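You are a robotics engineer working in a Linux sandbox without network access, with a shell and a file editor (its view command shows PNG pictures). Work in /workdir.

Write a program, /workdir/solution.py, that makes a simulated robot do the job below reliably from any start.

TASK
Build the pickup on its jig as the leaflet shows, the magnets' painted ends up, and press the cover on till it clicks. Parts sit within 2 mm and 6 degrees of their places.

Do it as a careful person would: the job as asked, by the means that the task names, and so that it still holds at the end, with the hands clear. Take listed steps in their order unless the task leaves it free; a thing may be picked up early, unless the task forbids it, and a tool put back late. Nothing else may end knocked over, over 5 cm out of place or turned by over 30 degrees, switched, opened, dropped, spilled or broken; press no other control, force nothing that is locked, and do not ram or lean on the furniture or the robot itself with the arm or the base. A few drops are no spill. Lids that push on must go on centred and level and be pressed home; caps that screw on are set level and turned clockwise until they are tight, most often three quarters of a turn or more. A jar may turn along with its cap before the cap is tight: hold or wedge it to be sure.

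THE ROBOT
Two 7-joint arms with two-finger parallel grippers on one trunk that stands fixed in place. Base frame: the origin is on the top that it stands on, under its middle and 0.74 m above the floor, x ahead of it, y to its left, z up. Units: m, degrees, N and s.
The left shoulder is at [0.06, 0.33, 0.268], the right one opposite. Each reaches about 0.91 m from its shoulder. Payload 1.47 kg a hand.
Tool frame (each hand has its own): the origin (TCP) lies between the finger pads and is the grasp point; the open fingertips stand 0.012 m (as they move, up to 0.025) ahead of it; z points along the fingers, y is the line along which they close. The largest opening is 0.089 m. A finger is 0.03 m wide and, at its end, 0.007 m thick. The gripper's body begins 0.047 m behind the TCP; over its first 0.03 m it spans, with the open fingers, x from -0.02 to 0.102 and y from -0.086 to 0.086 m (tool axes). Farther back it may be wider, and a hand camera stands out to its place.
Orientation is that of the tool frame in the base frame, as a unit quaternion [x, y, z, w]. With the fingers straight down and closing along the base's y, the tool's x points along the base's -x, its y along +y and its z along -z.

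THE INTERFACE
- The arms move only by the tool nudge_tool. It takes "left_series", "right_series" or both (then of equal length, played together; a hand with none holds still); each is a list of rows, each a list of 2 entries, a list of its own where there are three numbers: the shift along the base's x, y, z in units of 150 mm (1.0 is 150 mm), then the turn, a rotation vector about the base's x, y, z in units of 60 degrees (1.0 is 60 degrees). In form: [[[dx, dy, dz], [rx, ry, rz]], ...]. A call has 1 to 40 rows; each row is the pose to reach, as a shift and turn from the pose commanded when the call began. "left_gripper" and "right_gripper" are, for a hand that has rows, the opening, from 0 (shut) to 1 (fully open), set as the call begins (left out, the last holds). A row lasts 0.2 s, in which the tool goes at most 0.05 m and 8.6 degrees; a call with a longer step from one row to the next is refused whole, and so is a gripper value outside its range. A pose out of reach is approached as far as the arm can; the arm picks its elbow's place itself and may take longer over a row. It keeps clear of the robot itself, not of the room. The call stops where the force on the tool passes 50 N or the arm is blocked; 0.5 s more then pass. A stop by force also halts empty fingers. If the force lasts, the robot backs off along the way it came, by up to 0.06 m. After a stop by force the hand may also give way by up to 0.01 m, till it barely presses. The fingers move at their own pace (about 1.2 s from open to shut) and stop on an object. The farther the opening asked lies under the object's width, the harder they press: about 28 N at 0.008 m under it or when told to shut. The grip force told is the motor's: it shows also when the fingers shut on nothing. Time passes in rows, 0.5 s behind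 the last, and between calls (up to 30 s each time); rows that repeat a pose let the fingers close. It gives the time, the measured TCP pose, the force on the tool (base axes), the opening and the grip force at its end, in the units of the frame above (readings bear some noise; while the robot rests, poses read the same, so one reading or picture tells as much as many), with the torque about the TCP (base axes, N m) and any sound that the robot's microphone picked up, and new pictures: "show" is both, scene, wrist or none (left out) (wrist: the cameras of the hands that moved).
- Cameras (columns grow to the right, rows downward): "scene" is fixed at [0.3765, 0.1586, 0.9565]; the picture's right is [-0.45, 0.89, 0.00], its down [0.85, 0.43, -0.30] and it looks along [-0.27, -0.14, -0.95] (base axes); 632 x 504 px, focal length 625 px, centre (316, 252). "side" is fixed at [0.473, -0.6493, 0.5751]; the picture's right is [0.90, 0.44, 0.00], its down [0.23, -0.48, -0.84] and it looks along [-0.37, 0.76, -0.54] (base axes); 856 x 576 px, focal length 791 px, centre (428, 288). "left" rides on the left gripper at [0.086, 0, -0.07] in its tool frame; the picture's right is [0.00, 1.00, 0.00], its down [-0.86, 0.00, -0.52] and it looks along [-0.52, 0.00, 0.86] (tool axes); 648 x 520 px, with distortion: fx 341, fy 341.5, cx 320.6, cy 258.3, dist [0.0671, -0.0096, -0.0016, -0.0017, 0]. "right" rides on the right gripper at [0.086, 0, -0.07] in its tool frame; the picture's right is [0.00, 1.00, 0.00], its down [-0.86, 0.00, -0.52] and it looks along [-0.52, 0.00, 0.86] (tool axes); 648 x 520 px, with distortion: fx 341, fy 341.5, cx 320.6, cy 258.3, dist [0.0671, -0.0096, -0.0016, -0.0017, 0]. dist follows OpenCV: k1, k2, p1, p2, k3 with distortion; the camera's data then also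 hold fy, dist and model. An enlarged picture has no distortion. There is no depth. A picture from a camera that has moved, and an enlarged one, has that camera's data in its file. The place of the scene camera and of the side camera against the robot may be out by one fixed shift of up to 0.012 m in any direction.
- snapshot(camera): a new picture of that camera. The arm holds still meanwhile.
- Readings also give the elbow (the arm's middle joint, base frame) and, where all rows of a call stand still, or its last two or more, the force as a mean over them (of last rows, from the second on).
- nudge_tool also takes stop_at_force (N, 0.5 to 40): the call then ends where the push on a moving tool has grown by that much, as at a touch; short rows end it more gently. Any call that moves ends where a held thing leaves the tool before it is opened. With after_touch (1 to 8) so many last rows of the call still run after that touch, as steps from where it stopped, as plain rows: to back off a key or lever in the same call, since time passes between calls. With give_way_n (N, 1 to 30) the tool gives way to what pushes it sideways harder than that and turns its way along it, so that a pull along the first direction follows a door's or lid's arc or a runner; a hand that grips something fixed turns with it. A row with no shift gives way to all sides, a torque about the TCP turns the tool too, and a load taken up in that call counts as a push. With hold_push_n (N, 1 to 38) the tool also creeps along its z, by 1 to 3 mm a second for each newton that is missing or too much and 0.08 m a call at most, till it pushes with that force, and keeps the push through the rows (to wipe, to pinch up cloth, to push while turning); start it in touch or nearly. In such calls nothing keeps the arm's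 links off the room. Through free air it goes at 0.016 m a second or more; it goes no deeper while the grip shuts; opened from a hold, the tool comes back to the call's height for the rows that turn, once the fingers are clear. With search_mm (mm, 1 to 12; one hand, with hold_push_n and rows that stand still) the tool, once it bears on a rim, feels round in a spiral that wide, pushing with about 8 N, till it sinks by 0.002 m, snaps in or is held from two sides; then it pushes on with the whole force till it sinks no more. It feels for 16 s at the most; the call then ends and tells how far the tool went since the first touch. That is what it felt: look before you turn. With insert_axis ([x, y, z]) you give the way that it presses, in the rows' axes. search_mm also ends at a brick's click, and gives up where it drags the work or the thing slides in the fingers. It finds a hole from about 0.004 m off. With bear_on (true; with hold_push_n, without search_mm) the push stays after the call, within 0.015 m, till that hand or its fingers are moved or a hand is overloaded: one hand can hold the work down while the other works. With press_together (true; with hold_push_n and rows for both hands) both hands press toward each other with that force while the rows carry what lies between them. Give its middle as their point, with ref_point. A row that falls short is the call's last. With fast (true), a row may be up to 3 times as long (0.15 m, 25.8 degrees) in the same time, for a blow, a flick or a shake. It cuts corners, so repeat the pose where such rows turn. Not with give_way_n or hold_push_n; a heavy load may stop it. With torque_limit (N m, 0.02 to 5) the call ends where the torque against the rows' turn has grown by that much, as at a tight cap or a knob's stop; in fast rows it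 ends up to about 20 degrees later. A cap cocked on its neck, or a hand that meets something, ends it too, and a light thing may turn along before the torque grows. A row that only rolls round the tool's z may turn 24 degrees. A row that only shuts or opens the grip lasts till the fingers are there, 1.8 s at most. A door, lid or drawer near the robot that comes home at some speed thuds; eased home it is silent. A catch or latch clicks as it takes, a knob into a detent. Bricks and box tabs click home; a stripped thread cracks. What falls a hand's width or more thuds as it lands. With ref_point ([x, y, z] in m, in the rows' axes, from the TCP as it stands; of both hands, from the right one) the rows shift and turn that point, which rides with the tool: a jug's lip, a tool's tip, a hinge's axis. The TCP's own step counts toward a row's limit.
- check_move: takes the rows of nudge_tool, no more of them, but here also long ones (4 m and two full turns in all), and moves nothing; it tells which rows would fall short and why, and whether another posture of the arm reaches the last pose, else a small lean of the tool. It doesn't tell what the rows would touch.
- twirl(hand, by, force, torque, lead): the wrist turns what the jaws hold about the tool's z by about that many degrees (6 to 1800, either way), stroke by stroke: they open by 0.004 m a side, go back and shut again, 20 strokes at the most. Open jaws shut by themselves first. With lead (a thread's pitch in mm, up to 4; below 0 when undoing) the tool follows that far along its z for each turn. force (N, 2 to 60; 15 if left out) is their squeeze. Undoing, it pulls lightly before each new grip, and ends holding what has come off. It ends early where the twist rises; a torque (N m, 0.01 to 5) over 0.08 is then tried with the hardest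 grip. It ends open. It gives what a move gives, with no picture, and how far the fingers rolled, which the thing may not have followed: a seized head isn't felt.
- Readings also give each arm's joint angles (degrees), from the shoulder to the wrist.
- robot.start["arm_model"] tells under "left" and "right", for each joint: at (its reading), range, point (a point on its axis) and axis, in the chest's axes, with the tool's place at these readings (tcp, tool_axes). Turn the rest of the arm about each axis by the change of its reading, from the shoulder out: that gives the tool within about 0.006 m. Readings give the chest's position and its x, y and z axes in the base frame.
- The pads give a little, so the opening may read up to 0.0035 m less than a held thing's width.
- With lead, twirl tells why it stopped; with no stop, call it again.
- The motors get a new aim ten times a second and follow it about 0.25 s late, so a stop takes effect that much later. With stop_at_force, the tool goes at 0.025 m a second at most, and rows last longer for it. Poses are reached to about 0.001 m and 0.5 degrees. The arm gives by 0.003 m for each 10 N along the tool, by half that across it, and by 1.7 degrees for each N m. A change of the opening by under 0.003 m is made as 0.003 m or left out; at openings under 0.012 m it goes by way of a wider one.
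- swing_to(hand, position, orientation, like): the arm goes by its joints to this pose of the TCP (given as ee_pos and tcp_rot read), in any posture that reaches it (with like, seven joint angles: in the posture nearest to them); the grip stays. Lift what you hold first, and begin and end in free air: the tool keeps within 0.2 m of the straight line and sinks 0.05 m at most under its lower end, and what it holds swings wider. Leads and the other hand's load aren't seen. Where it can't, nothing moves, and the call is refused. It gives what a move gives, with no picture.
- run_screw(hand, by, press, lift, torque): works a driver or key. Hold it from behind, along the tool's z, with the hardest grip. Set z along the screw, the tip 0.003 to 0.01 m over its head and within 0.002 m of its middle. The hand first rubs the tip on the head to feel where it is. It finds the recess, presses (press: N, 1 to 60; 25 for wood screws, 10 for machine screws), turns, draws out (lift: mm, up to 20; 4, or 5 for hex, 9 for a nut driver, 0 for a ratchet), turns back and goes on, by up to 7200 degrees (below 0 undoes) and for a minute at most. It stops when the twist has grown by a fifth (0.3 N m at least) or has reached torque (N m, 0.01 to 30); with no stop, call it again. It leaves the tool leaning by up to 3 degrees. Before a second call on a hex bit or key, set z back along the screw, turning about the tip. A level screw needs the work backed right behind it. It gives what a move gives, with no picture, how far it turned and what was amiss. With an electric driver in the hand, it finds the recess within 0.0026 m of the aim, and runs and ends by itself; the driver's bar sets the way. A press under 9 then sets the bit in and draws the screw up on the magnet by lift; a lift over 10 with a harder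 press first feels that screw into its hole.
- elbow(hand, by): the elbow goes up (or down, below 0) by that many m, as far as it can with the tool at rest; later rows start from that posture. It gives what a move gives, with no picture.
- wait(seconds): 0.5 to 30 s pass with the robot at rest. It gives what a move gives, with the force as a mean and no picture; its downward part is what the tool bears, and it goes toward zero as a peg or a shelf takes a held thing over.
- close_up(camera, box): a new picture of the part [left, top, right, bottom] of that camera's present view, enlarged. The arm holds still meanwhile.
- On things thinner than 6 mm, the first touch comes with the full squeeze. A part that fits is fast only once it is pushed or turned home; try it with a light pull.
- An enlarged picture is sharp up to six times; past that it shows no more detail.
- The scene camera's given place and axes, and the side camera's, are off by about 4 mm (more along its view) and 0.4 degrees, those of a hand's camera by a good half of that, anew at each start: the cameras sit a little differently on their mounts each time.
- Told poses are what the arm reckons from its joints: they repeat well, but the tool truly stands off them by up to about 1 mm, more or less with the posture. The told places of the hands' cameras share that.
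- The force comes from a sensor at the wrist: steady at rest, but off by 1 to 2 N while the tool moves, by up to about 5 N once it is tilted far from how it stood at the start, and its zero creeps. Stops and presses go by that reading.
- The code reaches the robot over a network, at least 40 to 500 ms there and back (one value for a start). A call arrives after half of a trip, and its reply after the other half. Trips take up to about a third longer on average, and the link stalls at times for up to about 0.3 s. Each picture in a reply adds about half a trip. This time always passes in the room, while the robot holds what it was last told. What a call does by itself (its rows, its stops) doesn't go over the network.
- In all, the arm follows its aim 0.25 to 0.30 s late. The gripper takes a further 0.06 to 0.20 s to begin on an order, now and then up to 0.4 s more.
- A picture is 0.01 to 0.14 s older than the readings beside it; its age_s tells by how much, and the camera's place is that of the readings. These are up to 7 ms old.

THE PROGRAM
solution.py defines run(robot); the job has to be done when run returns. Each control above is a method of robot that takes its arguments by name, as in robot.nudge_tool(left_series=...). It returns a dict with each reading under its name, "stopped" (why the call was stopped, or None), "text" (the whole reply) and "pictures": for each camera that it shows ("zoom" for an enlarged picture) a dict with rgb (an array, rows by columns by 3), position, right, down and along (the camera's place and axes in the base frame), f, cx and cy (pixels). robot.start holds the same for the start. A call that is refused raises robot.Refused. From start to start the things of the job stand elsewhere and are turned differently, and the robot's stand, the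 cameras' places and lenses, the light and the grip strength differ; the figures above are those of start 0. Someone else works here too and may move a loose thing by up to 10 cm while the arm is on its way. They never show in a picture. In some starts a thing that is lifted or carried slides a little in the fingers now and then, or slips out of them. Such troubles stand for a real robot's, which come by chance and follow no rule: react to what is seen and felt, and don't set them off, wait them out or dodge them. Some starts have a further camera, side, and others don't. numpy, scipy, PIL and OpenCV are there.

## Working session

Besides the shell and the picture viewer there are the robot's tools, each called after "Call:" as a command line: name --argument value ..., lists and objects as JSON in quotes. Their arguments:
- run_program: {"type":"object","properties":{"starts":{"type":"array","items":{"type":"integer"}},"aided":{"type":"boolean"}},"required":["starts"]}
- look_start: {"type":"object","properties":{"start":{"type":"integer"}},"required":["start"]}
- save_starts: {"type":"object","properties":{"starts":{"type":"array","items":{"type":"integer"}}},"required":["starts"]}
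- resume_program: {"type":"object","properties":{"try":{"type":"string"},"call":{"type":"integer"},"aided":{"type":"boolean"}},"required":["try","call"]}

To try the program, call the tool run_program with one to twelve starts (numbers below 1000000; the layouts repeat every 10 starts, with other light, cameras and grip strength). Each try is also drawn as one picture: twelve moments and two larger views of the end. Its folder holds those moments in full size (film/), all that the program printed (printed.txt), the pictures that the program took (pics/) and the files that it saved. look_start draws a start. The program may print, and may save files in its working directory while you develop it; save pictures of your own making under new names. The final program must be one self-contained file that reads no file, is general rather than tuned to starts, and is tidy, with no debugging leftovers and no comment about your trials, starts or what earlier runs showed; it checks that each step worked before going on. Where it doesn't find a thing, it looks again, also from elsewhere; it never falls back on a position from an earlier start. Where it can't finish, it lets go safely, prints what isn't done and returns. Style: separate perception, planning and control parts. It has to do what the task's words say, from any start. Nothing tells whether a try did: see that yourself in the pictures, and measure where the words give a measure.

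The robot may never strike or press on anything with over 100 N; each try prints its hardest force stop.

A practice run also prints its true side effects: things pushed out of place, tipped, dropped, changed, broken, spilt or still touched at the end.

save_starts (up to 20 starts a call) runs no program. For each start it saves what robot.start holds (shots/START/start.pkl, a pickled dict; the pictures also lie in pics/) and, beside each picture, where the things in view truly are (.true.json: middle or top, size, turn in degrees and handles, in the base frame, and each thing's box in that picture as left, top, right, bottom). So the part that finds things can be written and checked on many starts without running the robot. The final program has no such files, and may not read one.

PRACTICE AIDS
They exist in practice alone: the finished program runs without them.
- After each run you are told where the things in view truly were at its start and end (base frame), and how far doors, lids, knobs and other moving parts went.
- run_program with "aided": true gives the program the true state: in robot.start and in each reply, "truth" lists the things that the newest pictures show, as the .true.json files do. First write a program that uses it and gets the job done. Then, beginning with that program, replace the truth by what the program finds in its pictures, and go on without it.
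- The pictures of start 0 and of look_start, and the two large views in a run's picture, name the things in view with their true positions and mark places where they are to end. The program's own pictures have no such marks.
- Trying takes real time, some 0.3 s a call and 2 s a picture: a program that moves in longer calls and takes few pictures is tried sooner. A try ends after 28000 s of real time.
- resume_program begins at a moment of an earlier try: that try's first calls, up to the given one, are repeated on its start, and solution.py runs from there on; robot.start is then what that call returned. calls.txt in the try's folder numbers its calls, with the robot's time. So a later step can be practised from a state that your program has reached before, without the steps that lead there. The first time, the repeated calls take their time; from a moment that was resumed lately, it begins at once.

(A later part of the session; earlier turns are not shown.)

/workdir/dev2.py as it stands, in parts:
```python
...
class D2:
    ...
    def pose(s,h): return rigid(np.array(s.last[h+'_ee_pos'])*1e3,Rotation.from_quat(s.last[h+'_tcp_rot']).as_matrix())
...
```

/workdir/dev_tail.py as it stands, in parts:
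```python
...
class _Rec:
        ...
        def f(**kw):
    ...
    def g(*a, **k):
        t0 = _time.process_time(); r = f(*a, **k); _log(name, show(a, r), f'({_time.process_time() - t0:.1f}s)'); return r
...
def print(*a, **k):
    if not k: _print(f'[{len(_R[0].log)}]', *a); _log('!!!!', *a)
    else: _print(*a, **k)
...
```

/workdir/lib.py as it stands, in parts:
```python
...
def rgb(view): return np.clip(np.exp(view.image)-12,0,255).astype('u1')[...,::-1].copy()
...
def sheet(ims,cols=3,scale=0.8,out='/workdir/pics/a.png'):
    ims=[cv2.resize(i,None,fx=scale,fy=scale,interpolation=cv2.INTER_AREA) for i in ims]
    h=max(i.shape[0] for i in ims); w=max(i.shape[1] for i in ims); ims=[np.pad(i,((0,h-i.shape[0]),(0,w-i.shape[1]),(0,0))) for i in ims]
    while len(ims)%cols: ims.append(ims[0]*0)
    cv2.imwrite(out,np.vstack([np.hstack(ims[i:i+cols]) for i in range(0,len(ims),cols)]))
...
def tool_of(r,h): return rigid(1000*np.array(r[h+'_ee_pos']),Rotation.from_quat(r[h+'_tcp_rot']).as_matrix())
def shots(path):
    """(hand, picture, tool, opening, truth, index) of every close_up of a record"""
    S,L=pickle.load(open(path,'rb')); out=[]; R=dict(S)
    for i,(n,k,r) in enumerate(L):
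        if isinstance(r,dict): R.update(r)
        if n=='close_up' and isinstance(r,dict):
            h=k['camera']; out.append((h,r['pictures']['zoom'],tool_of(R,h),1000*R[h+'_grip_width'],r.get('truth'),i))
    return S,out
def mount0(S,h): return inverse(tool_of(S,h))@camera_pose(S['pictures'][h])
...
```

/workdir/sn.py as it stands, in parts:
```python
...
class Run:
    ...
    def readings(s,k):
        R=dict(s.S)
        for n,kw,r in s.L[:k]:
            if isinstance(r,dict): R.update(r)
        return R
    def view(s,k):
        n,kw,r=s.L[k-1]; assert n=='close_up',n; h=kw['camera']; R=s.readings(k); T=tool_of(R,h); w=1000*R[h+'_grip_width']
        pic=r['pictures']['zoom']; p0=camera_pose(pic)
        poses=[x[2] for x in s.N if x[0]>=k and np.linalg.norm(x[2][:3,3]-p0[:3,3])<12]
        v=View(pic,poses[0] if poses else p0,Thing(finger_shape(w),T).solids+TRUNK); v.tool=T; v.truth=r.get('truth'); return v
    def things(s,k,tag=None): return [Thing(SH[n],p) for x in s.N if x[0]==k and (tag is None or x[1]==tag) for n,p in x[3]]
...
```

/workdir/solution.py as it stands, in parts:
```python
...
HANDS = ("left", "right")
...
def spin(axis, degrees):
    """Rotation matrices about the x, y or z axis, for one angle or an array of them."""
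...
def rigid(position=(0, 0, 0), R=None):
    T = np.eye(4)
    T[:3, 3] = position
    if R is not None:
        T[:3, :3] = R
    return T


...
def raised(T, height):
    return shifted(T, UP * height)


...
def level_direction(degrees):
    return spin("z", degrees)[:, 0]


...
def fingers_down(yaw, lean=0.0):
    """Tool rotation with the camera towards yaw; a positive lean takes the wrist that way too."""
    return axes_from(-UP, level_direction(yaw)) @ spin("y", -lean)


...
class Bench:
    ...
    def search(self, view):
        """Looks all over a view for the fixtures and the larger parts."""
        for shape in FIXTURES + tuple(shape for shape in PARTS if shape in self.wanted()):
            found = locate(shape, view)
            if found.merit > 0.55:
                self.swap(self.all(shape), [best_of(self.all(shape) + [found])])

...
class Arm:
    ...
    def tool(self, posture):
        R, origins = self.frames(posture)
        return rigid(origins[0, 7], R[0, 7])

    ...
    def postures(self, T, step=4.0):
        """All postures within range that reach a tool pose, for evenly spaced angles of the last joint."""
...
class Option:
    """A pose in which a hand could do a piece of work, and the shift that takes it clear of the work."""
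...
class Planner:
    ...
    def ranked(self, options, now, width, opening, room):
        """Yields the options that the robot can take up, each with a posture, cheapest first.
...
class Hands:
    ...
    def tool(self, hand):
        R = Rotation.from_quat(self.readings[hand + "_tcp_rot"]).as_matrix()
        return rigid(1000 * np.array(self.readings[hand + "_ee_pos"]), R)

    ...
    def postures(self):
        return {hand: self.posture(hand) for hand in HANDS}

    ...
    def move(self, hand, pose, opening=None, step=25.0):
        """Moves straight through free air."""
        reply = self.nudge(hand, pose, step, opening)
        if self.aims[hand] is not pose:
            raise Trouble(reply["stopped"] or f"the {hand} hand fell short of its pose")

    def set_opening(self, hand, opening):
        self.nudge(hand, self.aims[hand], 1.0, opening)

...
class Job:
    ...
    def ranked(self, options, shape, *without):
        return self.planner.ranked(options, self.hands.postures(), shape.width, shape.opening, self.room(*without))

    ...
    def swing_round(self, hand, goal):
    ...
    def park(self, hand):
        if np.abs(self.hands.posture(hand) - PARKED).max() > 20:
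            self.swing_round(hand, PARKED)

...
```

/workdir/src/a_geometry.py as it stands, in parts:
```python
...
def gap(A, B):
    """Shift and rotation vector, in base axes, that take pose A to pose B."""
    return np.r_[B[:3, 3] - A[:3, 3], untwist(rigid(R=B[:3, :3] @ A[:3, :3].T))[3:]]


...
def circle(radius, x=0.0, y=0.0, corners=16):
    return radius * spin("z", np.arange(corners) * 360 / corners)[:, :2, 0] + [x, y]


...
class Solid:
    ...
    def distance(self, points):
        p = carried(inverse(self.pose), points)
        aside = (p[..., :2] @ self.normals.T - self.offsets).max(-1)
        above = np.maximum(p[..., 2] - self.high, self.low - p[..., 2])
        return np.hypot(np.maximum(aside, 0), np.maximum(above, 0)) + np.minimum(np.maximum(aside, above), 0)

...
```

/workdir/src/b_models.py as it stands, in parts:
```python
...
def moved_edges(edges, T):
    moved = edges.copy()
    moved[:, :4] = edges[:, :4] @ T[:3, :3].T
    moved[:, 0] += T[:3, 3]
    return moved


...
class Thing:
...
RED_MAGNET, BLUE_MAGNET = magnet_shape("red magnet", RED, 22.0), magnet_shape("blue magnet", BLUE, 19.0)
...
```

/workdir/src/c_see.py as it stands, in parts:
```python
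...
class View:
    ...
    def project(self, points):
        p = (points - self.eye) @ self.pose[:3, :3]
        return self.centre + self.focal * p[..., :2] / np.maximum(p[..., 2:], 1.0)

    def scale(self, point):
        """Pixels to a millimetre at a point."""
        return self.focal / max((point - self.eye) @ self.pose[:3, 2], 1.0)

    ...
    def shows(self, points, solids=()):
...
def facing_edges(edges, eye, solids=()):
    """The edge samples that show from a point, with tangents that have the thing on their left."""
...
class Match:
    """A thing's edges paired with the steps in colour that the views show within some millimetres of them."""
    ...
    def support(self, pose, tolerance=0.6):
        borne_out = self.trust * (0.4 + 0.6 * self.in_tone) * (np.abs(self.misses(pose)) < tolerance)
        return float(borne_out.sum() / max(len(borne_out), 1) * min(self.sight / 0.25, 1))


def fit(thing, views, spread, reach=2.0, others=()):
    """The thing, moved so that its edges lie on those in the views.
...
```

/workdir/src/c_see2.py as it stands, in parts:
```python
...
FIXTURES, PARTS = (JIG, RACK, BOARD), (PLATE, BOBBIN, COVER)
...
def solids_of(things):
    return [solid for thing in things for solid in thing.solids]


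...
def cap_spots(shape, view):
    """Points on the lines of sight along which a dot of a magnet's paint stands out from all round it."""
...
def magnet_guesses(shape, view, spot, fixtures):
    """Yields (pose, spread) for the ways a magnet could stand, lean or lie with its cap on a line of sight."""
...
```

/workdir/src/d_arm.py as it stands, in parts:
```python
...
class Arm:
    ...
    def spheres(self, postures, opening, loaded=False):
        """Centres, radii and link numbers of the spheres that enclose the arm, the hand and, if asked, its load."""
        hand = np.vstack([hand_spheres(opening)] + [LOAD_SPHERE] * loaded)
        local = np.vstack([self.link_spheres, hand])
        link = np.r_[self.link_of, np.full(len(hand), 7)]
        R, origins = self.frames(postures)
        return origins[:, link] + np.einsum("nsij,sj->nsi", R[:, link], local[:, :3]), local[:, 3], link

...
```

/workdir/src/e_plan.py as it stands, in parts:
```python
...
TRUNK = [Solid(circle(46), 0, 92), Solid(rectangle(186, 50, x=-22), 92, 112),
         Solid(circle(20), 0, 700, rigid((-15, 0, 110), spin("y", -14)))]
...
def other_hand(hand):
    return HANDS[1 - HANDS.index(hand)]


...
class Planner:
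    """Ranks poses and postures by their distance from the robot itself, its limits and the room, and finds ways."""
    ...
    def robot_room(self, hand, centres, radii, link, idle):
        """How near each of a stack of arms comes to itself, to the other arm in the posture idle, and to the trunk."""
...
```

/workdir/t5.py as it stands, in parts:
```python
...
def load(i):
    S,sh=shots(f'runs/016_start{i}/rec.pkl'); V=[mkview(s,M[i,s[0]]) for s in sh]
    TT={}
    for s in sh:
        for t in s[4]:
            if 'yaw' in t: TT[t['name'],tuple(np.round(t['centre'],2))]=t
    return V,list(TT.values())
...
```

Call:
run_program --starts '[4,1,3,9]' --aided true

```text
start 4: the program ran to its end; ended at 825 s after 447 calls; force stops 0; side effects: none; picture: runs/019_start4/film.png
truly, at the start (base frame, m): copper base plate middle [0.108, 0.179, 0.018], turned -92.0 degrees; wound bobbin middle [0.172, 0.177, 0.017], turned -92.0 degrees; blue-tipped pole magnet middle [0.082, 0.063, 0.01], turned 96.0 degrees; blue-tipped pole magnet middle [0.177, -0.192, 0.02], turned 90.0 degrees; red-tipped pole magnet middle [0.223, -0.13, 0.011], turned 86.0 degrees; red-tipped pole magnet middle [0.142, -0.16, 0.011], turned -116.0 degrees; blue-tipped pole magnet middle [0.212, -0.185, 0.01], turned 80.0 degrees; blue-tipped pole magnet middle [0.22, -0.225, 0.01], turned -120.0 degrees; pickup cover middle [0.284, 0.126, 0.007], turned -119.0 degrees; pickup leaflet middle [0.483, 0.055, 0.133], turned -94.0 degrees; magnet rack middle [0.177, -0.18, 0.009], turned -90.0 degrees; pickup parts board middle [0.171, 0.177, 0.009], turned -92.0 degrees; pickup jig middle [0.167, 0.03, 0.019], turned -90.0 degrees; blue patch lead middle [0.321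, -0.516, 0.003]
truly, at the end (base frame, m): copper base plate middle [0.163, 0.031, 0.028], turned -90.0 degrees; wound bobbin middle [0.163, 0.03, 0.037], turned -90.0 degrees; blue-tipped pole magnet middle [0.167, 0.004, 0.039], turned 17.0 degrees; blue-tipped pole magnet middle [0.167, 0.056, 0.039], turned 78.0 degrees; red-tipped pole magnet middle [0.167, 0.035, 0.04], turned 105.0 degrees; red-tipped pole magnet middle [0.167, 0.025, 0.04], turned -74.0 degrees; blue-tipped pole magnet middle [0.167, 0.014, 0.039], turned 4.0 degrees; blue-tipped pole magnet middle [0.167, 0.045, 0.039], turned -31.0 degrees; pickup cover middle [0.284, 0.126, 0.007], turned -119.0 degrees; pickup parts board middle [0.171, 0.177, 0.009], turned -92.0 degrees; pickup jig middle [0.167, 0.03, 0.019], turned -90.0 degrees
[79] red magnet in hole 3: the robot refused a move: it found no way there; nothing moved
[231] blue magnet in hole 1: it could not be made out well enough to take it
[263] blue magnet in hole 1: it could not be made out well enough to take it
[296] blue magnet in hole 1: it could not be made out well enough to take it
[386] cover: no way of taking it and setting it in
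[399] cover: no way of taking it and setting it in
[411] cover: no way of taking it and setting it in
[423] cover: no way of taking it and setting it in
[435] cover: no way of taking it and setting it in
[447] cover: no way of taking it and setting it in
[447] Not finished: gave up on the cover
[447] real 1399 cpu 284 sim 825.0

start 1: the program ran to its end; ended at 471 s after 219 calls; force stops 0; side effects: none; picture: runs/019_start1/film.png
truly, at the start (base frame, m): copper base plate middle [0.116, 0.02, 0.018], turned -88.0 degrees; wound bobbin middle [0.18, 0.022, 0.017], turned -88.0 degrees; blue-tipped pole magnet middle [0.103, -0.237, 0.01], turned -164.0 degrees; blue-tipped pole magnet middle [0.208, -0.401, 0.01], turned 106.0 degrees; red-tipped pole magnet middle [0.177, -0.344, 0.021], turned 90.0 degrees; red-tipped pole magnet middle [0.144, -0.406, 0.011], turned 37.0 degrees; blue-tipped pole magnet middle [0.215, -0.369, 0.01], turned -91.0 degrees; blue-tipped pole magnet middle [0.134, -0.431, 0.01], turned -4.0 degrees; pickup cover middle [0.24, 0.025, 0.016], turned -88.0 degrees; pickup leaflet middle [0.477, -0.176, 0.133], turned -76.0 degrees; red plug middle [0.219, -0.8, 0.006], turned 90.0 degrees; red patch lead middle [0.24, -0.717, 0.003]; red plug middle [0.259, -0.8, 0.006], turned 86.0 degrees; blue plug middle [0.301, -0.8, 0.006], turned 125.0 degrees; blue patch lead middle [0.321, -0.716, 0.003]; blue plug middle [0.341, -0.8, 0.006], turned 87.0 degrees
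truly, at the end (base frame, m): copper base plate middle [0.163, -0.17, 0.028], turned -90.0 degrees; wound bobbin middle [0.163, -0.17, 0.037], turned -90.0 degrees; blue-tipped pole magnet middle [0.103, -0.237, 0.01], turned -164.0 degrees; blue-tipped pole magnet middle [0.208, -0.401, 0.01], turned 106.0 degrees; red-tipped pole magnet middle [0.177, -0.344, 0.021], turned 90.0 degrees; red-tipped pole magnet middle [0.144, -0.406, 0.011], turned 37.0 degrees; blue-tipped pole magnet middle [0.215, -0.369, 0.01], turned -91.0 degrees; blue-tipped pole magnet middle [0.134, -0.431, 0.01], turned -4.0 degrees; pickup cover middle [0.241, 0.025, 0.016], turned -88.0 degrees; magnet rack middle [0.177, -0.38, 0.009], turned -90.0 degrees; pickup jig middle [0.167, -0.17, 0.019], turned -90.0 degrees; pickup leaflet middle [0.477, -0.176, 0.133], turned -76.0 degrees; pickup parts board middle [0.179, 0.022, 0.009], turned -88.0 degrees; blue patch lead middle [0.321, -0.716, 0.003]; yellow patch lead middle [0.403, -0.716, 0.003]
[42] base plate: it stays 10.5 mm above its seat
[108] red magnet in hole 3: it could not be made out well enough to take it
[135] red magnet in hole 3: the left hand fell short of its pose
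[161] red magnet in hole 3: the left hand fell short of its pose
[162] red magnet in hole 3: the left hand fell short of its pose
[187] red magnet in hole 3: the left hand fell short of its pose
[218] red magnet in hole 3: the left hand fell short of its pose
[218] Not finished: gave up on the red magnet in hole 3
[219] real 758 cpu 218 sim 471.4

start 3: the program ran to its end; ended at 516 s after 219 calls; force stops 0; side effects: pu pole1 is still touched; picture: runs/019_start3/film.png
truly, at the start (base frame, m): copper base plate middle [0.114, 0.12, 0.018], turned -90.0 degrees; wound bobbin middle [0.171, 0.171, 0.017], turned 96.0 degrees; blue-tipped pole magnet middle [0.118, -0.195, 0.01], turned 172.0 degrees; blue-tipped pole magnet middle [0.227, -0.328, 0.01], turned 171.0 degrees; red-tipped pole magnet middle [0.209, -0.232, 0.011], turned -23.0 degrees; red-tipped pole magnet middle [0.177, -0.34, 0.021], turned 90.0 degrees; blue-tipped pole magnet middle [0.177, -0.268, 0.02], turned 90.0 degrees; blue-tipped pole magnet middle [0.177, -0.316, 0.02], turned 90.0 degrees; pickup cover middle [0.286, 0.097, 0.011], turned 84.0 degrees; pickup leaflet middle [0.502, -0.035, 0.133], turned -84.0 degrees; red plug middle [0.219, -0.7, 0.006], turned 90.0 degrees; red plug middle [0.259, -0.7, 0.006], turned 86.0 degrees; blue plug middle [0.301, -0.7, 0.006], turned 125.0 degrees; red patch lead middle [0.239, -0.617, 0.003]; blue plug middle [0.341, -0.7, 0.006], turned 87.0 degrees; blue patch lead middle [0.321, -0.616, 0.003]
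truly, at the end (base frame, m): copper base plate middle [0.163, -0.07, 0.028], turned -90.0 degrees; wound bobbin middle [0.163, -0.07, 0.037], turned -90.0 degrees; blue-tipped pole magnet middle [0.166, -0.054, 0.039], turned -142.0 degrees; blue-tipped pole magnet middle [0.165, -0.055, 0.091], turned 180.0 degrees; red-tipped pole magnet middle [0.167, -0.065, 0.04], turned -15.0 degrees; red-tipped pole magnet middle [0.167, -0.075, 0.04], turned 42.0 degrees; blue-tipped pole magnet middle [0.177, -0.268, 0.02], turned 90.0 degrees; blue-tipped pole magnet middle [0.177, -0.316, 0.02], turned 90.0 degrees; pickup cover middle [0.286, 0.097, 0.011], turned 84.0 degrees; pickup jig middle [0.167, -0.07, 0.019], turned -90.0 degrees; pickup parts board middle [0.177, 0.12, 0.009], turned -90.0 degrees; magnet rack middle [0.177, -0.28, 0.009], turned -90.0 degrees; pickup leaflet middle [0.502, -0.035, 0.133], turned -84.0 degrees
[164] blue magnet in hole 2: the left hand fell short of its pose
[198] blue magnet in hole 2: it stays 17.6 mm above its seat
[199] blue magnet in hole 2: the left hand fell short of its pose
[209] blue magnet in hole 2: it stays 16.1 mm above its seat
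[210] blue magnet in hole 2: the left hand fell short of its pose
[218] blue magnet in hole 2: it stays 15.3 mm above its seat
[218] Not finished: gave up on the blue magnet in hole 2
[219] Traceback (most recent call last):
  File "solution.py", line 1678, in run
    try: _run(rec)
         ~~~~^^^^^
  File "solution.py", line 1612, in run
    job.rise(hand)
    ~~~~~~~~^^^^^^
  File "solution.py", line 1371, in rise
    self.hands.move(hand, hover)
    ~~~~~~~~~~~~~~~^^^^^^^^^^^^^
  File "solution.py", line 1230, in move
    raise Trouble(reply["stopped"] or f"the {hand} hand fell short of its pose")
<run_path>.Trouble: the left hand fell short of its pose

[219] real 911 cpu 97 sim 515.7

start 9: the program ran to its end; ended at 525 s after 312 calls; force stops 0; side effects: none; picture: runs/019_start9/film.png
truly, at the start (base frame, m): copper base plate middle [0.117, 0.088, 0.018], turned -88.0 degrees; wound bobbin middle [0.181, 0.09, 0.017], turned -88.0 degrees; blue-tipped pole magnet middle [0.099, -0.22, 0.01], turned 129.0 degrees; blue-tipped pole magnet middle [0.208, -0.333, 0.01], turned -140.0 degrees; red-tipped pole magnet middle [0.135, -0.225, 0.011], turned 116.0 degrees; red-tipped pole magnet middle [0.225, -0.312, 0.011], turned -142.0 degrees; blue-tipped pole magnet middle [0.145, -0.268, 0.01], turned 119.0 degrees; blue-tipped pole magnet middle [0.141, -0.247, 0.01], turned 18.0 degrees; pickup cover middle [0.31, 0.057, 0.012], turned 31.0 degrees; pickup leaflet middle [0.505, -0.114, 0.133], turned -80.0 degrees; yellow patch lead middle [0.403, -0.616, 0.003]; blue patch lead middle [0.321, -0.616, 0.003]; red patch lead middle [0.239, -0.617, 0.003]; yellow plug middle [0.383, -0.7, 0.006], turned 96.0 degrees;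 blue plug middle [0.341, -0.7, 0.006], turned 87.0 degrees; yellow plug middle [0.423, -0.7, 0.006], turned 65.0 degrees
truly, at the end (base frame, m): copper base plate middle [0.163, -0.07, 0.028], turned -90.0 degrees; wound bobbin middle [0.163, -0.07, 0.037], turned -90.0 degrees; blue-tipped pole magnet middle [0.167, -0.054, 0.039], turned 136.0 degrees; blue-tipped pole magnet middle [0.166, -0.085, 0.039], turned 143.0 degrees; red-tipped pole magnet middle [0.167, -0.075, 0.04], turned 75.0 degrees; red-tipped pole magnet middle [0.167, -0.065, 0.04], turned -114.0 degrees; blue-tipped pole magnet middle [0.145, -0.268, 0.01], turned 119.0 degrees; blue-tipped pole magnet middle [0.166, -0.043, 0.039], turned -15.0 degrees; pickup cover middle [0.31, 0.057, 0.012], turned 31.0 degrees; pickup parts board middle [0.18, 0.09, 0.009], turned -88.0 degrees
[237] blue magnet in hole 6: the left hand fell short of its pose
[250] blue magnet in hole 6: the left hand fell short of its pose
[264] blue magnet in hole 6: no way of taking it and setting it in
[281] blue magnet in hole 6: the left hand fell short of its pose
[299] blue magnet in hole 6: no way of taking it and setting it in
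[312] blue magnet in hole 6: no way of taking it and setting it in
[312] Not finished: gave up on the blue magnet in hole 6
[312] real 884 cpu 127 sim 524.3
```

```bash
cd /workdir && cat > lg.sh <<'E'
#!/bin/bash
# lg.sh run from to [regex to drop]
awk -v a=$2 -v b=$3 '/^\[/{n=substr($0,2,3)+0} n>=a&&n<=b' runs/$1*/log.txt | grep -v -E "picture|route|${4:-zzzz}" | sed -E 's/ +/ /g; s/\[ /[/g; s/ \]/]/g; s/ \([0-9.]+s\)//; s/stopped in row/st/; s/the force on the tool changed by as much as was asked.*/touch/' | cut -c1-190
E
chmod +x lg.sh; ./lg.sh 019_start4 74 82; echo; ./lg.sh 019_start4 208 231 "^      <(rack|jig|board|cover)|nudge|swing"; echo; ./lg.sh 019_start4 376 386 "nudge|swing"; echo; ./lg.sh 019_start1 30 42; ./lg.sh 019_start1 90 135 "^      <(rack|jig|board|cover|blue)"
```

```text
[74 111] nudge r [166.5 30.4 68.6] w 0.0 F [-0.1 0.1 0.4] [-17 54 92 142 -65 63 -150] stop_at_force=6 st 7 (right hand): touch
[75 112] nudge r [166.6 29.5 94.5] w 0.0 F [0.1 0.3 -0.4] [-20 54 97 142 -61 66 -152] 
[75 112] press -1.1008001553886828
[75 112] build =========== done bobbin
[75 112] plan_pick <opt left c34 [224.4 -130.3 39.2] lean0 yaw-90 g0 [67 11 3 122 -1 47 -19]>
[76 119] nudge r [166.7 29.6 120.5] w 0.0 F [0.3 -0.2 -0.5] [-22 54 102 140 -58 70 -154] 
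[76 119] explore 3
[77 121] swing r [178.3 105.9 164.9] w 0.0 F [0.2 -0.1 -0.5] [5 34 81 114 -34 76 -112] dq 1 
[78 122] swing r [101.7 199.6 348.8] w 0.0 F [-0.1 0. -0.3] [32 15 61 88 -11 82 -70] dq 1 
[79 122] REFUSED swing_to it found no way there; nothing moved
[79 122] !!!! red magnet in hole 3: the robot refused a move: it found no way there; nothing moved
[80 124] swing r [267.1 -22. 372.9] w 0.0 F [-0.2 -0.2 -0.2] [37 -13 23 105 -7 97 -110] dq 0 
[81 126] swing r [246.2 -258.8 389.] w 0.0 F [-0.2 0.2 -0.2] [42 -41 -15 122 -2 112 -150] dq 1 

[213 353] press -0.9075489886285197
[213 353] build =========== done blue magnet in hole 5
[213 353] plan_pick <opt left c42 [179.2 -189.8 45.4] lean9 yaw17 g5 [79 19 2 111 -13 51 106]>
[217 364] review 
 <blue m [172.8 -193.1 9.2] y91 t13.8 s1.00/0.71 err[-2.1 -0.3 -1.6] tt0>
[217 364] follow_up None
[217 364] plan_pick <opt left c33 [185.3 -188.7 45.8] lean2 yaw15 g11 [72 18 5 113 -4 48 94]>
[219 372] review 
 <blue m [169.9 -193.4 10.5] y92 t23.2 s1.00/0.72 err[-3.5 -0.3 -0.7] tt0>
[219 372] follow_up <opt left c23 [188.3 -188. 44.4] lean8 yaw16 g11 [64 19 9 111 7 50 84]>
[221 373] measure <blue m [178.1 -191.6 9.6] y90 t5.0 s0.79/0.72 err[0.3 0.3 -0.9] tt0>
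[221 373] follow_up None
[221 373] plan_pick <opt left c25 [174.9 -192. 46.1] lean5 yaw-0 g0 [81 19 -2 111 -6 50 83]>
[225 383] review 
 <blue m [172.3 -191.2 9.2] y90 t13.3 s1.00/0.70 err[-2.5 0.8 -1.6] tt0>
[225 383] follow_up None
[225 383] plan_pick <opt left c33 [185.3 -191.4 45.8] lean2 yaw0 g11 [79 20 -3 110 -1 51 77]>
[227 391] review 
 <blue m [170.3 -191.2 10.8] y90 t22.3 s1.00/0.72 err[-3.1 0.7 -0.4] tt0>
[227 391] follow_up <opt left c15 [188.9 -191.3 45.] lean7 yaw0 g11 [75 22 -3 107 10 55 67]>
[229 393] measure <blue m [178.6 -190.9 9.4] y90 t6.9 s0.84/0.72 err[0.5 1. -1.1] tt0>
[229 393] follow_up None
[229 393] plan_pick <opt left c28 [182.2 -191.2 46.8] lean7 yaw0 g5 [86 19 -7 111 -6 49 83]>
[231 400] review 
 <blue m [171.1 -191.4 10.5] y90 t18.3 s1.00/0.73 err[-2.9 0.6 -0.5] tt0>
[231 400] follow_up None
[231 400] !!!! blue magnet in hole 1: it could not be made out well enough to take it

[386 709] press -1.4423727260278127
[386 709] build =========== done blue magnet in hole 6
[386 709] !!!! cover: no way of taking it and setting it in

[30 60] nudge r [113.6 28.8 60.7] w 40.2 F [0.2 1.1 0.9] [26 58 73 111 -45 99 -149] 
[31 63] nudge r [114.3 29. 41.4] w 40.2 F [0.5 1.3 1.] [26 59 71 111 -47 97 -149] stop_at_force=4 
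[32 64] nudge r [114.1 29.2 42.3] w 30.0 F [0.6 1. 3.6] [26 59 71 111 -47 97 -149] 
[33 65] nudge r [114. 29.7 64.3] w 30.0 F [0.5 1. 0.6] [26 57 73 111 -45 99 -150] 
[34 66] nudge r [113.4 29.1 119.] w 30.0 F [1. 0.7 0.7] [23 54 79 109 -40 104 -150] 
[35 68] swing r [164.4 -163.3 118.9] w 30.0 F [0.7 1.4 0.7] [-32 51 106 148 -41 98 -158] dq 0 
[36 70] nudge r [164.9 -164.1 68.8] w 30.0 F [0.6 0.8 0.8] [-26 49 95 150 -47 90 -156] 
[37 70] sight_assembly True <jig [167.2 -173.3 1.3] y-90 t0.1 s0.64/0.21 err[0.2 -3.3 0.3] tt0>
[37 70] find_held <base p [168.8 -172.2 44.6] y-90 t2.7 s0.94/0.84 err[-0.2 -0.2 1.6] tt3> moved [0.5 0.1 0.9 -1.9 -1. -1.4]
[38 71] nudge r [162.3 -164.8 69.5] w 30.0 F [0.8 1.2 0.5] [-24 48 95 150 -47 91 -154] 
[39 71] sight_assembly True <jig [166.8 -172.8 1.1] y-90 t0.1 s0.65/0.25 err[-0.2 -2.8 0.1] tt0>
[39 71] find_held <base p [167.1 -173.3 45.6] y-90 t0.4 s0.99/0.84 err[0.1 0.7 1.4] tt1> moved [-0. 0. 0. -0.2 0. -0.1]
[40 72] nudge r [161.5 -164.6 67.] w 30.0 F [0.9 1.1 0.7] [-24 48 95 151 -47 90 -154] 
[41 73] nudge r [162.3 -163.8 64.9] w 30.0 F [0.4 0.8 0.9] [-23 48 94 151 -48 90 -154] 
[42 74] nudge r [162.3 -163.8 62.9] w 30.0 F [0.8 0.8 1.7] [-23 48 93 151 -48 90 -154] stop_at_force=4 st 4 (right hand): touch
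[42 74] !!!! base plate: it stays 10.5 mm above its seat
[90 133] nudge l [165.9 -170.1 76.2] w 0.0 F [-0.5 -0.1 -0.3] [75 20 3 118 -2 42 -10] 
[91 136] nudge l [167. -170.4 68.3] w 0.0 F [0. -0.4 0.4] [75 21 3 118 -2 41 -11] stop_at_force=6 st 8 (left hand): touch
[92 137] nudge l [166.9 -170.6 94.6] w 0.0 F [0. -0.3 0.] [74 18 4 117 -1 45 -11] 
[92 137] press -1.4619728180688298
[92 137] build =========== done bobbin
[92 137] plan_pick <opt left c47 [178.5 -342.4 51.7] lean24 yaw-4 g27 [68 49 8 66 21 67 63]>
[93 147] nudge l [166.7 -170.2 120.8] w 0.0 F [0. -0.3 -0.3] [74 16 4 116 -1 49 -11] 
[94 149] swing l [177. -339.1 119.8] w 0.0 F [-0.1 -0.6 -0.1] [68 49 8 66 20 67 63] dq 0 
[95 151] nudge l [177.4 -339.7 120.6] w 12.9 F [-0.2 -0.3 0.1] [68 49 8 65 20 67 63] 
[96 151] review 
 <red ma [178.8 -343.9 7.2] y90 t15.1 s0.96/0.64 err[-1.1 0. -3.2] tt0>
 <red ma [143.4 -406. 3.1] y-152 t90.0 s1.00/0.72 err[-10.5 -4.9 -7.9] tt0>
[96 151] follow_up None
[96 151] plan_pick <opt left c92 [169.2 -344.1 48.1] lean12 yaw0 g27 [62 57 31 54 -14 75 85]>
[96 151] explore 4
[97 157] swing l [221.7 -370.1 176.5] w 12.9 F [-0.3 -0.4 -0.2] [60 56 31 50 -14 72 83] dq 1 
[98 158] swing l [163.2 -344.6 120.3] w 12.9 F [-0.5 -0.2 -0.1] [62 57 30 55 -14 75 84] dq 1 
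[99 159] nudge l [163.3 -345. 121.] w 12.9 F [-0.2 -0.2 0.] [63 57 30 53 -14 76 85] 
[100 159] review 
 <red ma [147.7 -403.9 3.] y-151 t90.0 s1.00/0.69 err[-6.1 -2.9 -8.] tt0>
 <red ma [167.7 -343.7 9.9] y91 t23.3 s1.00/0.71 err[-5. 0.2 -1.] tt0>
[100 159] follow_up None
[100 159] plan_pick <opt left c45 [176. -344.3 49.5] lean23 yaw1 g5 [67 65 15 37 9 86 74]>
[101 164] swing l [184.4 -344.9 119.2] w 12.9 F [-0.2 0. -0.2] [67 66 15 36 9 87 74] dq 2 
[102 164] nudge l [184.6 -345. 120.4] w 12.9 F [-0.1 -0.4 0.] [67 66 15 36 8 87 74] 
[103 164] review 
 <red ma [176.7 -343.7 6.4] y90 t11.5 s1.00/0.62 err[-2.5 0.4 -3.8] tt0>
 <red ma [143.6 -405.5 3.7] y-158 t89.9 s1.00/0.72 err[-10.6 -3.8 -7.3] tt0>
[103 164] follow_up None
[103 164] plan_pick <opt left c80 [169.7 -343.5 47.8] lean15 yaw-0 g27 [65 56 23 54 -3 75 80]>
[104 171] nudge l [165.6 -343.8 121.1] w 12.9 F [-0.1 -0.3 0.1] [70 55 13 54 5 75 76] 
[105 171] review 
 <red ma [166.4 -343.5 10.] y91 t25.7 s1.00/0.71 err[-5.9 0.5 -1.1] tt0>
 <red ma [146.7 -403.9 3.1] y-152 t90.0 s1.00/0.69 err[-7.2 -2.9 -7.8] tt0>
[105 171] follow_up None
[105 171] plan_pick <opt left c48 [173.1 -340.9 50.9] lean26 yaw-15 g14 [62 65 26 40 1 85 62]>
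[106 175] swing l [182.5 -341.5 119.3] w 12.9 F [-0.1 -0.2 -1.2] [62 64 25 41 2 84 61] dq 1 
[107 176] nudge l [182.7 -341.6 120.1] w 12.9 F [-0.4 -0.6 0.] [62 64 25 41 2 84 61] 
[108 176] review 
 <red ma [144.6 -405.6 3.9] y-161 t89.9 s1.00/0.70 err[-9.9 -2.9 -7.1] tt0>
 <red ma [176.6 -343.8 6.2] y90 t10.8 s1.00/0.63 err[-2.5 0.5 -4.] tt0>
[108 176] follow_up None
[108 176] !!!! red magnet in hole 3: it could not be made out well enough to take it
[108 176] explore 4
[109 179] swing l [250.7 -327.6 558.2] w 12.9 F [0. -0.6 -0.8] [71 29 12 38 -15 76 78] dq 1 
[110 180] swing l [116.4 -259.5 390.] w 12.9 F [0. -0.4 0.3] [74 31 31 53 -32 102 96] dq 1 
[112 184] swing l [116.8 1.3 388.9] w 12.9 F [0. -0.2 -0.1] [82 -28 7 118 -13 89 89] dq 4 
[114 188] swing l [117. 260.5 389.8] w 12.9 F [0.1 0. -0.1] [80 -76 5 137 -12 116 75] dq 3 
[115 188] review 
[115 188] review 
[115 188] review 
 <red ma [142.2 -406.8 0.1] y90 t0.1 s0.97/1.00 err[-1.8 -0.8 0.1] tt0>
 <red ma [175.3 -350.1 11.5] y90 t16.6 s0.84/0.74 err[-1.8 -3. 1.] tt0>
[115 188] plan_pick <opt left c71 [176.3 -338.8 51.9] lean23 yaw-36 g27 [64 53 16 59 10 73 38]>
[115 188] explore 7
[116 205] swing l [-11.7 85.9 883.2] w 12.9 F [-0.2 0. -0.7] [43 -35 24 52 8 84 60] dq 2 
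[117 207] swing l [208.4 -230.4 619.4] w 12.9 F [-0.3 -0.3 0.2] [51 10 24 55 7 79 50] dq 4 
[118 208] swing l [176. -332.7 120.] w 12.9 F [-0.6 -0.4 -0.4] [63 54 18 59 9 74 38] dq 1 
[119 209] nudge l [175.7 -333.2 120.6] w 12.9 F [-0.2 -0.5 0.1] [63 54 18 59 9 74 38] 
[120 209] review 
 <red ma [148.1 -404.8 3.8] y-169 t89.9 s1.00/0.68 err[-6.6 -1.2 -7.2] tt0>
 <red ma [166. -339.7 10.9] y88 t29.6 s1.00/0.72 err[-6. 2.3 -0.5] tt0>
[120 209] follow_up None
[120 209] plan_pick <opt left c50 [184.6 -346.2 48.] lean18 yaw-55 g16 [60 46 21 74 1 53 19]>
[121 214] swing l [194.9 -350.4 120.3] w 12.9 F [-0.2 -0.8 0.] [62 46 19 74 2 53 18] dq 2 
[122 215] nudge l [194.8 -350.4 120.4] w 12.9 F [-0.1 -0.4 0.] [62 46 19 74 2 53 18] 
[123 215] review 
 <red ma [141. -405.7 -2.5] y90 t0.0 s0.99/0.83 err[-3. 0.3 -2.5] tt0>
 <red ma [168.6 -337.9 11.1] y87 t26.3 s1.00/0.73 err[-4.5 3.2 -0.] tt0>
[123 215] follow_up None
[123 215] plan_pick <opt left c50 [182.8 -348. 49.4] lean10 yaw-58 g16 [56 53 35 66 -21 62 29]>
[124 224] swing l [190.7 -354. 121.] w 12.9 F [-0.1 -0.4 0.] [57 52 34 66 -20 62 28] dq 1 
[125 225] nudge l [190.5 -354.1 121.5] w 12.9 F [-0.2 -0.4 -0.2] [57 52 33 66 -19 62 28] 
[126 225] review 
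 <red ma [141.5 -405.7 -2.5] y90 t0.0 s0.92/0.87 err[-2.5 0.3 -2.5] tt0>
 <red ma [170.9 -337.6 10.4] y86 t21.5 s1.00/0.71 err[-3.4 3.4 -0.4] tt0>
[126 225] follow_up <opt left c42 [180.7 -347.8 49.9] lean8 yaw-60 g16 [61 49 28 70 -21 59 28]>
[127 228] nudge l [186.2 -353.9 70.8] w 12.9 F [-0.2 -0.4 0.1] [60 53 29 72 -25 53 30] 
[128 228] measure <red ma [174.1 -340.7 10.5] y89 t9.9 s0.92/0.72 err[-1.7 1.8 0.3] tt0>
[128 228] follow_up None
[128 228] plan_pick <opt left c52 [175.6 -349.3 51.5] lean17 yaw-133 g11 [65 56 19 53 1 73 -59]>
[129 238] nudge l [186.2 -353.5 121.1] w 12.9 F [-0.5 -0.5 -0.2] [60 49 30 70 -23 59 30] 
[130 241] swing l [177.8 -352.4 120.3] w 12.9 F [-0.2 -0.6 0.1] [65 57 20 53 0 73 -58] dq 1 
[131 242] nudge l [177.9 -352.4 120.5] w 12.9 F [-0.2 -0.5 0.] [65 57 20 53 0 73 -58] 
[132 242] review 
 <red ma [179.5 -338.3 8.9] y91 t15.5 s1.00/0.70 err[1. 3.2 -1.5] tt0>
 <red ma [143.1 -405.4 0.9] y90 t0.5 s0.80/1.00 err[-0.8 0.5 0.9] tt0>
[132 242] follow_up None
[132 242] plan_pick <opt left c55 [175. -347.1 49.7] lean13 yaw-134 g16 [63 51 25 64 -8 64 -53]>
[133 252] nudge l [172. -352. 120.8] w 12.9 F [-0.2 -0.3 0.] [66 50 19 64 -2 64 -55] 
[134 252] review 
 <red ma [180.5 -338.6 8.9] y91 t16.7 s1.00/0.71 err[1.4 3. -1.5] tt0>
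 <red ma [143. -405.9 2.4] y90 t0.1 s0.91/1.00 err[-1. 0.1 2.4] tt0>
[134 252] follow_up <opt left c39 [173.7 -346.9 49.6] lean10 yaw-135 g16 [59 52 32 67 -18 63 -48]>
[135 254] nudge l [171.3 -352.7 107.6] w 12.9 F [0. -0.5 0.3] [66 51 18 65 -3 62 -55] left hand out of reach, approached as far as the arm can: row 1 (row 1: the arm would meet the robot's b
[135 254] !!!! red magnet in hole 3: the left hand fell short of its pose
```

```bash
cd /workdir && cat > t15.py <<'E'
exec(open('sn.py').read().split("if __name__")[0])
M=pickle.load(open('mounts.pkl','rb')); d=[]
for (i,h),m in M.items():
    S=shots(f'runs/016_start{i}/rec.pkl')[0]; d.append(gap(mount0(S,h),m)[:3])
print('mount offsets',np.mean(d,0),np.std(d,0),len(d))
def closest(P,h,q,idle,w):
    c,r,l=P.arms[h].spheres(q,w); c=c[0]; out=[]
    D=cdist(c,c)-r[:,None]-r; D[~((l[:,None]-l>=3)&(l[:,None]>=5))]=1e9; i,j=np.unravel_index(D.argmin(),D.shape); out.append(f'own {D.min():.0f} ({l[i]}:{i},{l[j]}:{j})')
    c2,r2,l2=P.arms[other_hand(h)].spheres(idle,40.); D=cdist(c,c2[0])-r[:,None]-r2; D[l<3]=1e9; i,j=np.unravel_index(D.argmin(),D.shape); out.append(f'other {D.min():.0f} ({l[i]}:{i},{l2[j]}:{j})')
    D=np.array([s.distance(c)-r for s in TRUNK]); D[:,l<3]=1e9; i,j=np.unravel_index(D.argmin(),D.shape); out.append(f'trunk {D.min():.0f} (s{i},{l[j]}:{j})')
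    return ' '.join(out)
for run in sys.argv[1:]:
    R=Run(run); P=Planner(R.S); low={}
    for k,(n,kw,r) in enumerate(R.L,1):
        if n=='close_up' or n=='check_move': continue
        h=kw.get('hand') or ('left' if 'left_series' in kw else 'right'); Q=R.readings(k); q=np.array(Q[h+'_joint angles']); idle=np.array(Q[other_hand(h)+'_joint angles']); w=Q[h+'_grip_width']*1e3
        if isinstance(r,str): print(run,k,r[:60],q.round(),np.round(kw['like']),[closest(P,h,x,idle,w) for x in np.linspace(q,kw['like'],5)[1:]]); continue
        if 'out of reach' in r['text']: print(run,k,h,tool_of(Q,h)[:3,3].round(),q.round(),round(w),closest(P,h,q,idle,w),[l for l in r['text'].split('\n') if 'out of reach' in l][0][62:170])
        else:
            c,rr,l=P.arms[h].spheres(q,w); x=P.robot_room(h,c,rr,l,idle)[0]
            for a in range(3):
                if x[a]<low.get(a,(1e9,))[0]: low[a]=(x[a],k,closest(P,h,q,idle,w))
    for a in low: print('   ok lowest',low[a][1:])
E
python3 t15.py 019_start4 019_start1 019_start3 019_start9
```

```text
mount offsets [-0.23  0.    0.75] [1.91 1.29 2.12] 20
019_start4 79 Refused: it found no way there; nothing moved [ 32.  15.  61.  88. -11.  82. -70.] [ 59.  -4.  42.  61.  11.  89. -29.] ['own 172 (7:50,4:35) other 126 (7:80,2:19) trunk 116 (s2,5:39)', 'own 170 (7:50,4:35) other 79 (6:46,7:81) trunk 95 (s2,5:40)', 'own 169 (7:50,4:35) other 79 (6:46,7:81) trunk 74 (s2,5:42)', 'own 167 (7:50,4:35) other 127 (7:74,7:81) trunk 49 (s2,7:67)']
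   ok lowest (15, 'own 78 (7:72,1:9) other 455 (6:46,7:72) trunk 247 (s2,7:76)')
   ok lowest (254, 'own 188 (7:50,4:35) other 43 (6:47,1:9) trunk 153 (s1,7:63)')
   ok lowest (356, 'own 181 (7:50,4:35) other 152 (7:77,0:5) trunk 20 (s1,7:73)')
019_start1 135 left [ 171. -353.  108.] [ 66.  51.  18.  65.  -3.  62. -55.] 13 own 188 (7:50,4:35) other 28 (7:77,0:5) trunk 179 (s2,3:26) 1 (row 1: the arm would meet the robot's body; short by 0.003 m and 0.0 degrees)
019_start1 161 left [ 184. -350.   70.] [ 67.  47.  17.  81. -16.  43.  29.] 13 own 193 (7:50,4:35) other 23 (7:77,0:4) trunk 180 (s2,3:26) 2 (row 2: the arm would meet the robot's body; short by 0.004 m and 4.0 degrees)
019_start1 162 left [ 184. -351.   98.] [ 66.  45.  18.  80. -16.  46.  28.] 13 own 193 (7:50,4:35) other 24 (7:77,0:5) trunk 184 (s2,3:26) 2 (row 2: the arm would meet the other arm; short by 0.006 m and 0.0 degrees)
019_start1 187 left [ 180. -355.   75.] [ 56.  56.  34.  69. -16.  56. -22.] 13 own 190 (7:50,4:35) other 26 (7:77,0:4) trunk 213 (s2,3:26) 2 (row 2: the arm would meet the robot's body; short by 0.003 m and 1.0 degrees)
019_start1 218 left [ 174. -347.  102.] [ 62.  42.  20.  87.   3.  39. -47.] 13 own 194 (7:50,4:35) other 26 (7:77,0:5) trunk 205 (s2,3:26) 1 (row 1: the arm would meet the robot's body; short by 0.005 m and 1.0 degrees)
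   ok lowest (53, 'own 37 (7:59,2:12) other 269 (6:46,1:9) trunk 78 (s1,7:63)')
   ok lowest (99, 'own 179 (7:50,4:35) other 18 (7:60,1:9) trunk 182 (s2,3:26)')
   ok lowest (33, 'own 143 (7:58,4:35) other 60 (6:46,1:9) trunk 7 (s1,7:78)')
   ok lowest (17, 'own 78 (7:72,1:9) other 454 (6:46,7:72) trunk 245 (s2,7:76)')
   ok lowest (119, 'own 188 (7:50,4:35) other 34 (7:62,0:5) trunk 172 (s2,3:26)')
   ok lowest (45, 'own 119 (5:36,2:19) other 239 (7:58,0:3) trunk 26 (s1,7:67)')
019_start9 237 left [ 145. -269.  107.] [57. 41. 22. 84. 13. 65. 68.] 13 own 186 (7:50,4:35) other 39 (7:63,0:7) trunk 186 (s1,7:67) 1 (row 1: the arm would meet the robot's body; short by 0.008 m and 0.0 degrees)
019_start9 250 left [ 142. -268.  107.] [66. 39.  9. 84. 22. 67. 63.] 13 own 185 (7:50,4:35) other 38 (7:63,0:7) trunk 185 (s1,7:67) 1 (row 1: the arm would meet the robot's body; short by 0.008 m and 0.0 degrees)
019_start9 281 left [ 141. -268.  108.] [68. 39.  8. 84. 23. 67. 63.] 13 own 185 (7:50,4:35) other 36 (7:63,0:7) trunk 185 (s1,7:67) 1 (row 1: the arm would meet the robot's body; short by 0.008 m and 0.0 degrees)
   ok lowest (16, 'own 79 (7:72,1:9) other 456 (6:46,7:72) trunk 247 (s2,7:76)')
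   ok lowest (297, 'own 184 (7:50,4:35) other 34 (7:63,0:7) trunk 190 (s1,7:67)')
   ok lowest (40, 'own 102 (5:36,2:16) other 238 (7:58,0:3) trunk 23 (s1,7:67)')
```

```bash
cd /workdir && cat > t16.py <<'E'
exec(open('sn.py').read().split("if __name__")[0])
ims=[]
for run,k,shape in (('019_start4',217,BLUE_MAGNET),('019_start4',219,BLUE_MAGNET),('019_start1',96,RED_MAGNET),('019_start1',120,RED_MAGNET)):
    R=Run(run); v=R.view(k); T=R.things(k); fx=[t for t in T if t.shape in FIXTURES]
    for spot in cap_spots(shape,v):
        others=[s for s in solids_of(fx) if s.distance(spot)<40]
        G=[(Match(Thing(shape,p),[v],0.8,others).support(p,1.3),p,s) for p,s in magnet_guesses(shape,v,spot,fx)]
        up=[g for g in G if g[1][2,2]>0.999]; print(run,k,spot.round(),[(round(g[0],2),g[1][:3,3].round(1)) for g in up],'best',[(round(g[0],2),round(Thing(shape,g[1]).tilt)) for g in sorted(G,key=lambda g:-g[0])[:5]])
        F=[fit(Thing(shape,g[1]),[v],(2,2,1,.3,.3,.01),1.0,others) for g in up]; print('   ',[(round(f.support,2),round(f.sight,2),f.pose[:3,3].round(1)) for f in F])
        if not F: continue
        t=F[0]; c=v.project(t.middle).astype(int); z=int(round(14/v.scale(t.middle)))
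        big=cv2.resize(rgb(v),None,fx=z,fy=z,interpolation=cv2.INTER_CUBIC); big=np.clip(255*(big/255.)**0.7,0,255).astype('u1')
        e=facing_edges(moved_edges(t.shape.edges,t.pose),v.eye,t.solids); e=e[v.shows(e[:,0],others)]
        for x in (v.project(e[:,0])+0.5)*z-0.5: cv2.circle(big,(int(x[0]*16),int(x[1]*16)),16,(0,255,0),-1,cv2.LINE_AA,4)
        x0,y0=np.maximum(z*c-[120,180],0); ims.append(big[y0:y0+360,x0:x0+240])
sheet(ims,6,1.0)
E
python3 t16.py
```

```text
019_start4 217 [ 174. -193.   18.] [(1.0, array([ 177.5, -191.6,   10. ]))] best [(1.0, 0), (1.0, 14), (0.97, 14), (0.91, 14), (0.9, 14)]
    [(0.93, 0.68, array([ 176.2, -191.8,    8. ]))]
019_start4 219 [ 171. -193.   18.] [(0.98, array([ 176.9, -191.4,   10. ]))] best [(0.98, 14), (0.98, 0), (0.93, 14), (0.92, 14), (0.9, 14)]
    [(0.93, 0.68, array([ 175.6, -191.7,    7.9]))]
019_start1 96 [ 168. -344.   21.] [(0.71, array([ 183.3, -343.5,   17. ])), (0.87, array([ 177.1, -343.9,   10. ]))] best [(0.92, 14), (0.87, 0), (0.72, 14), (0.71, 0), (0.7, 14)]
    [(0.42, 0.83, array([ 182.6, -343.6,   15.7])), (0.75, 0.64, array([ 174.2, -344. ,    7.6]))]
019_start1 96 [ 144. -407.   21.] [(0.4, array([ 144.3, -406.9,   -0. ])), (0.39, array([ 162.5, -397.8,   17. ]))] best [(0.6, 90), (0.56, 90), (0.53, 90), (0.52, 90), (0.5, 90)]
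    [(0.72, 0.7, array([ 140.9, -407.3,   -2.4])), (0.31, 0.88, array([ 162.5, -397.3,   16.7]))]
019_start1 120 [ 144. -406.   21.] [(0.94, array([ 143.8, -405.9,   -0. ])), (0.49, array([ 159.2, -402.6,   17. ]))] best [(0.98, 90), (0.94, 0), (0.79, 90), (0.78, 90), (0.66, 90)]
    [(0.78, 0.74, array([ 140.6, -406.5,   -2.6])), (0.31, 0.85, array([ 159.4, -402.9,   16.7]))]
019_start1 120 [ 169. -342.   21.] [(0.57, array([ 181.6, -346.5,   17. ])), (0.71, array([ 176.6, -344.6,   10. ]))] best [(0.75, 14), (0.71, 0), (0.67, 14), (0.64, 14), (0.57, 90)]
    [(0.47, 0.83, array([ 180.9, -345.8,   15.5])), (0.79, 0.64, array([ 174.4, -343.1,    7.6]))]
```

View /workdir/pics/a.png

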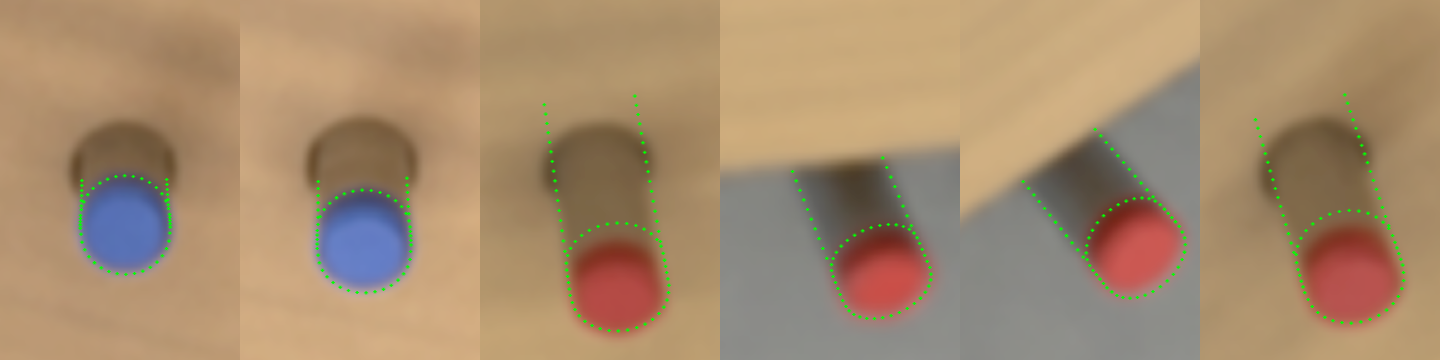

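```bash
cd /workdir && cat > exp11.py <<'E'

import re, pickle
def run(robot):
    J = Job(robot); H = J.hands; out = []
    for hand in HANDS:
        t = H.tool(hand); H.move(hand, raised(t, max(380 - t[2, 3], 0)))
    def probe(h, c, ang, z, lean, dyaw, r0=210, r1=50):
        d = level_direction(ang)
        R = rigid(R=spin('z', ang) @ spin('y', lean) @ spin('z', -ang))[:3, :3] @ fingers_down(ang + dyaw)
        radii = np.arange(r0, r1, -6.0)
        poses = [rigid(np.r_[c, z] + d * r, R) for r in radii]
        first = gap(H.aims[h], raised(poses[0], 30))
        ways = [first * s for s in (0.25, 0.5, 0.75, 1)] + [gap(H.aims[h], p) for p in poses]
        rows = (np.array(ways) / np.repeat([150, 60], 3)).reshape(-1, 2, 3).tolist()
        t = robot.check_move(**{h + '_series': rows})['text']
        m = re.search(r'\(row (\d+): ([^;]*);', t)
        k = int(m.group(1)) - 5 if m else None
        out.append((h, c, ang, z, lean, dyaw, None if k is None else (radii[k] if k >= 0 else -1), m and m.group(2), R))
    def go(h, p, yaw):
        o = next(J.planner.ranked([Option(h, rigid(p, fingers_down(yaw)), 0)], H.postures(), 13, 13, []))
        J.park(other_hand(h)); J.swing_round(h, o.posture); H.set_opening(h, 13)
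    for ang, dyaws in ((0, (0, 60, -90)), (45, (0, -90)), (90, (-45, -90))):
        go('left', np.r_[60, -330, 170] + level_direction(ang) * 215, ang - 30)
        for z in (45, 75, 105, 140):
            for lean in (0, 15, 30):
                for dy in dyaws:
                    probe('left', (60, -330), ang, z, lean, dy)
    for ang, dyaws in ((0, (0, 90)), (40, (0, 90))):
        go('left', np.r_[0, 0, 170] + level_direction(ang) * 215, ang + 30)
        for z in (45, 75, 120):
            for lean in (0, 15, 30):
                for dy in dyaws:
                    probe('left', (0, 0), ang, z, lean, dy, 200, 50)
    pickle.dump(out, open('probe.pkl', 'wb'))
E
cat src/*.py exp11.py > solution.py
```

```text
(no output)
```

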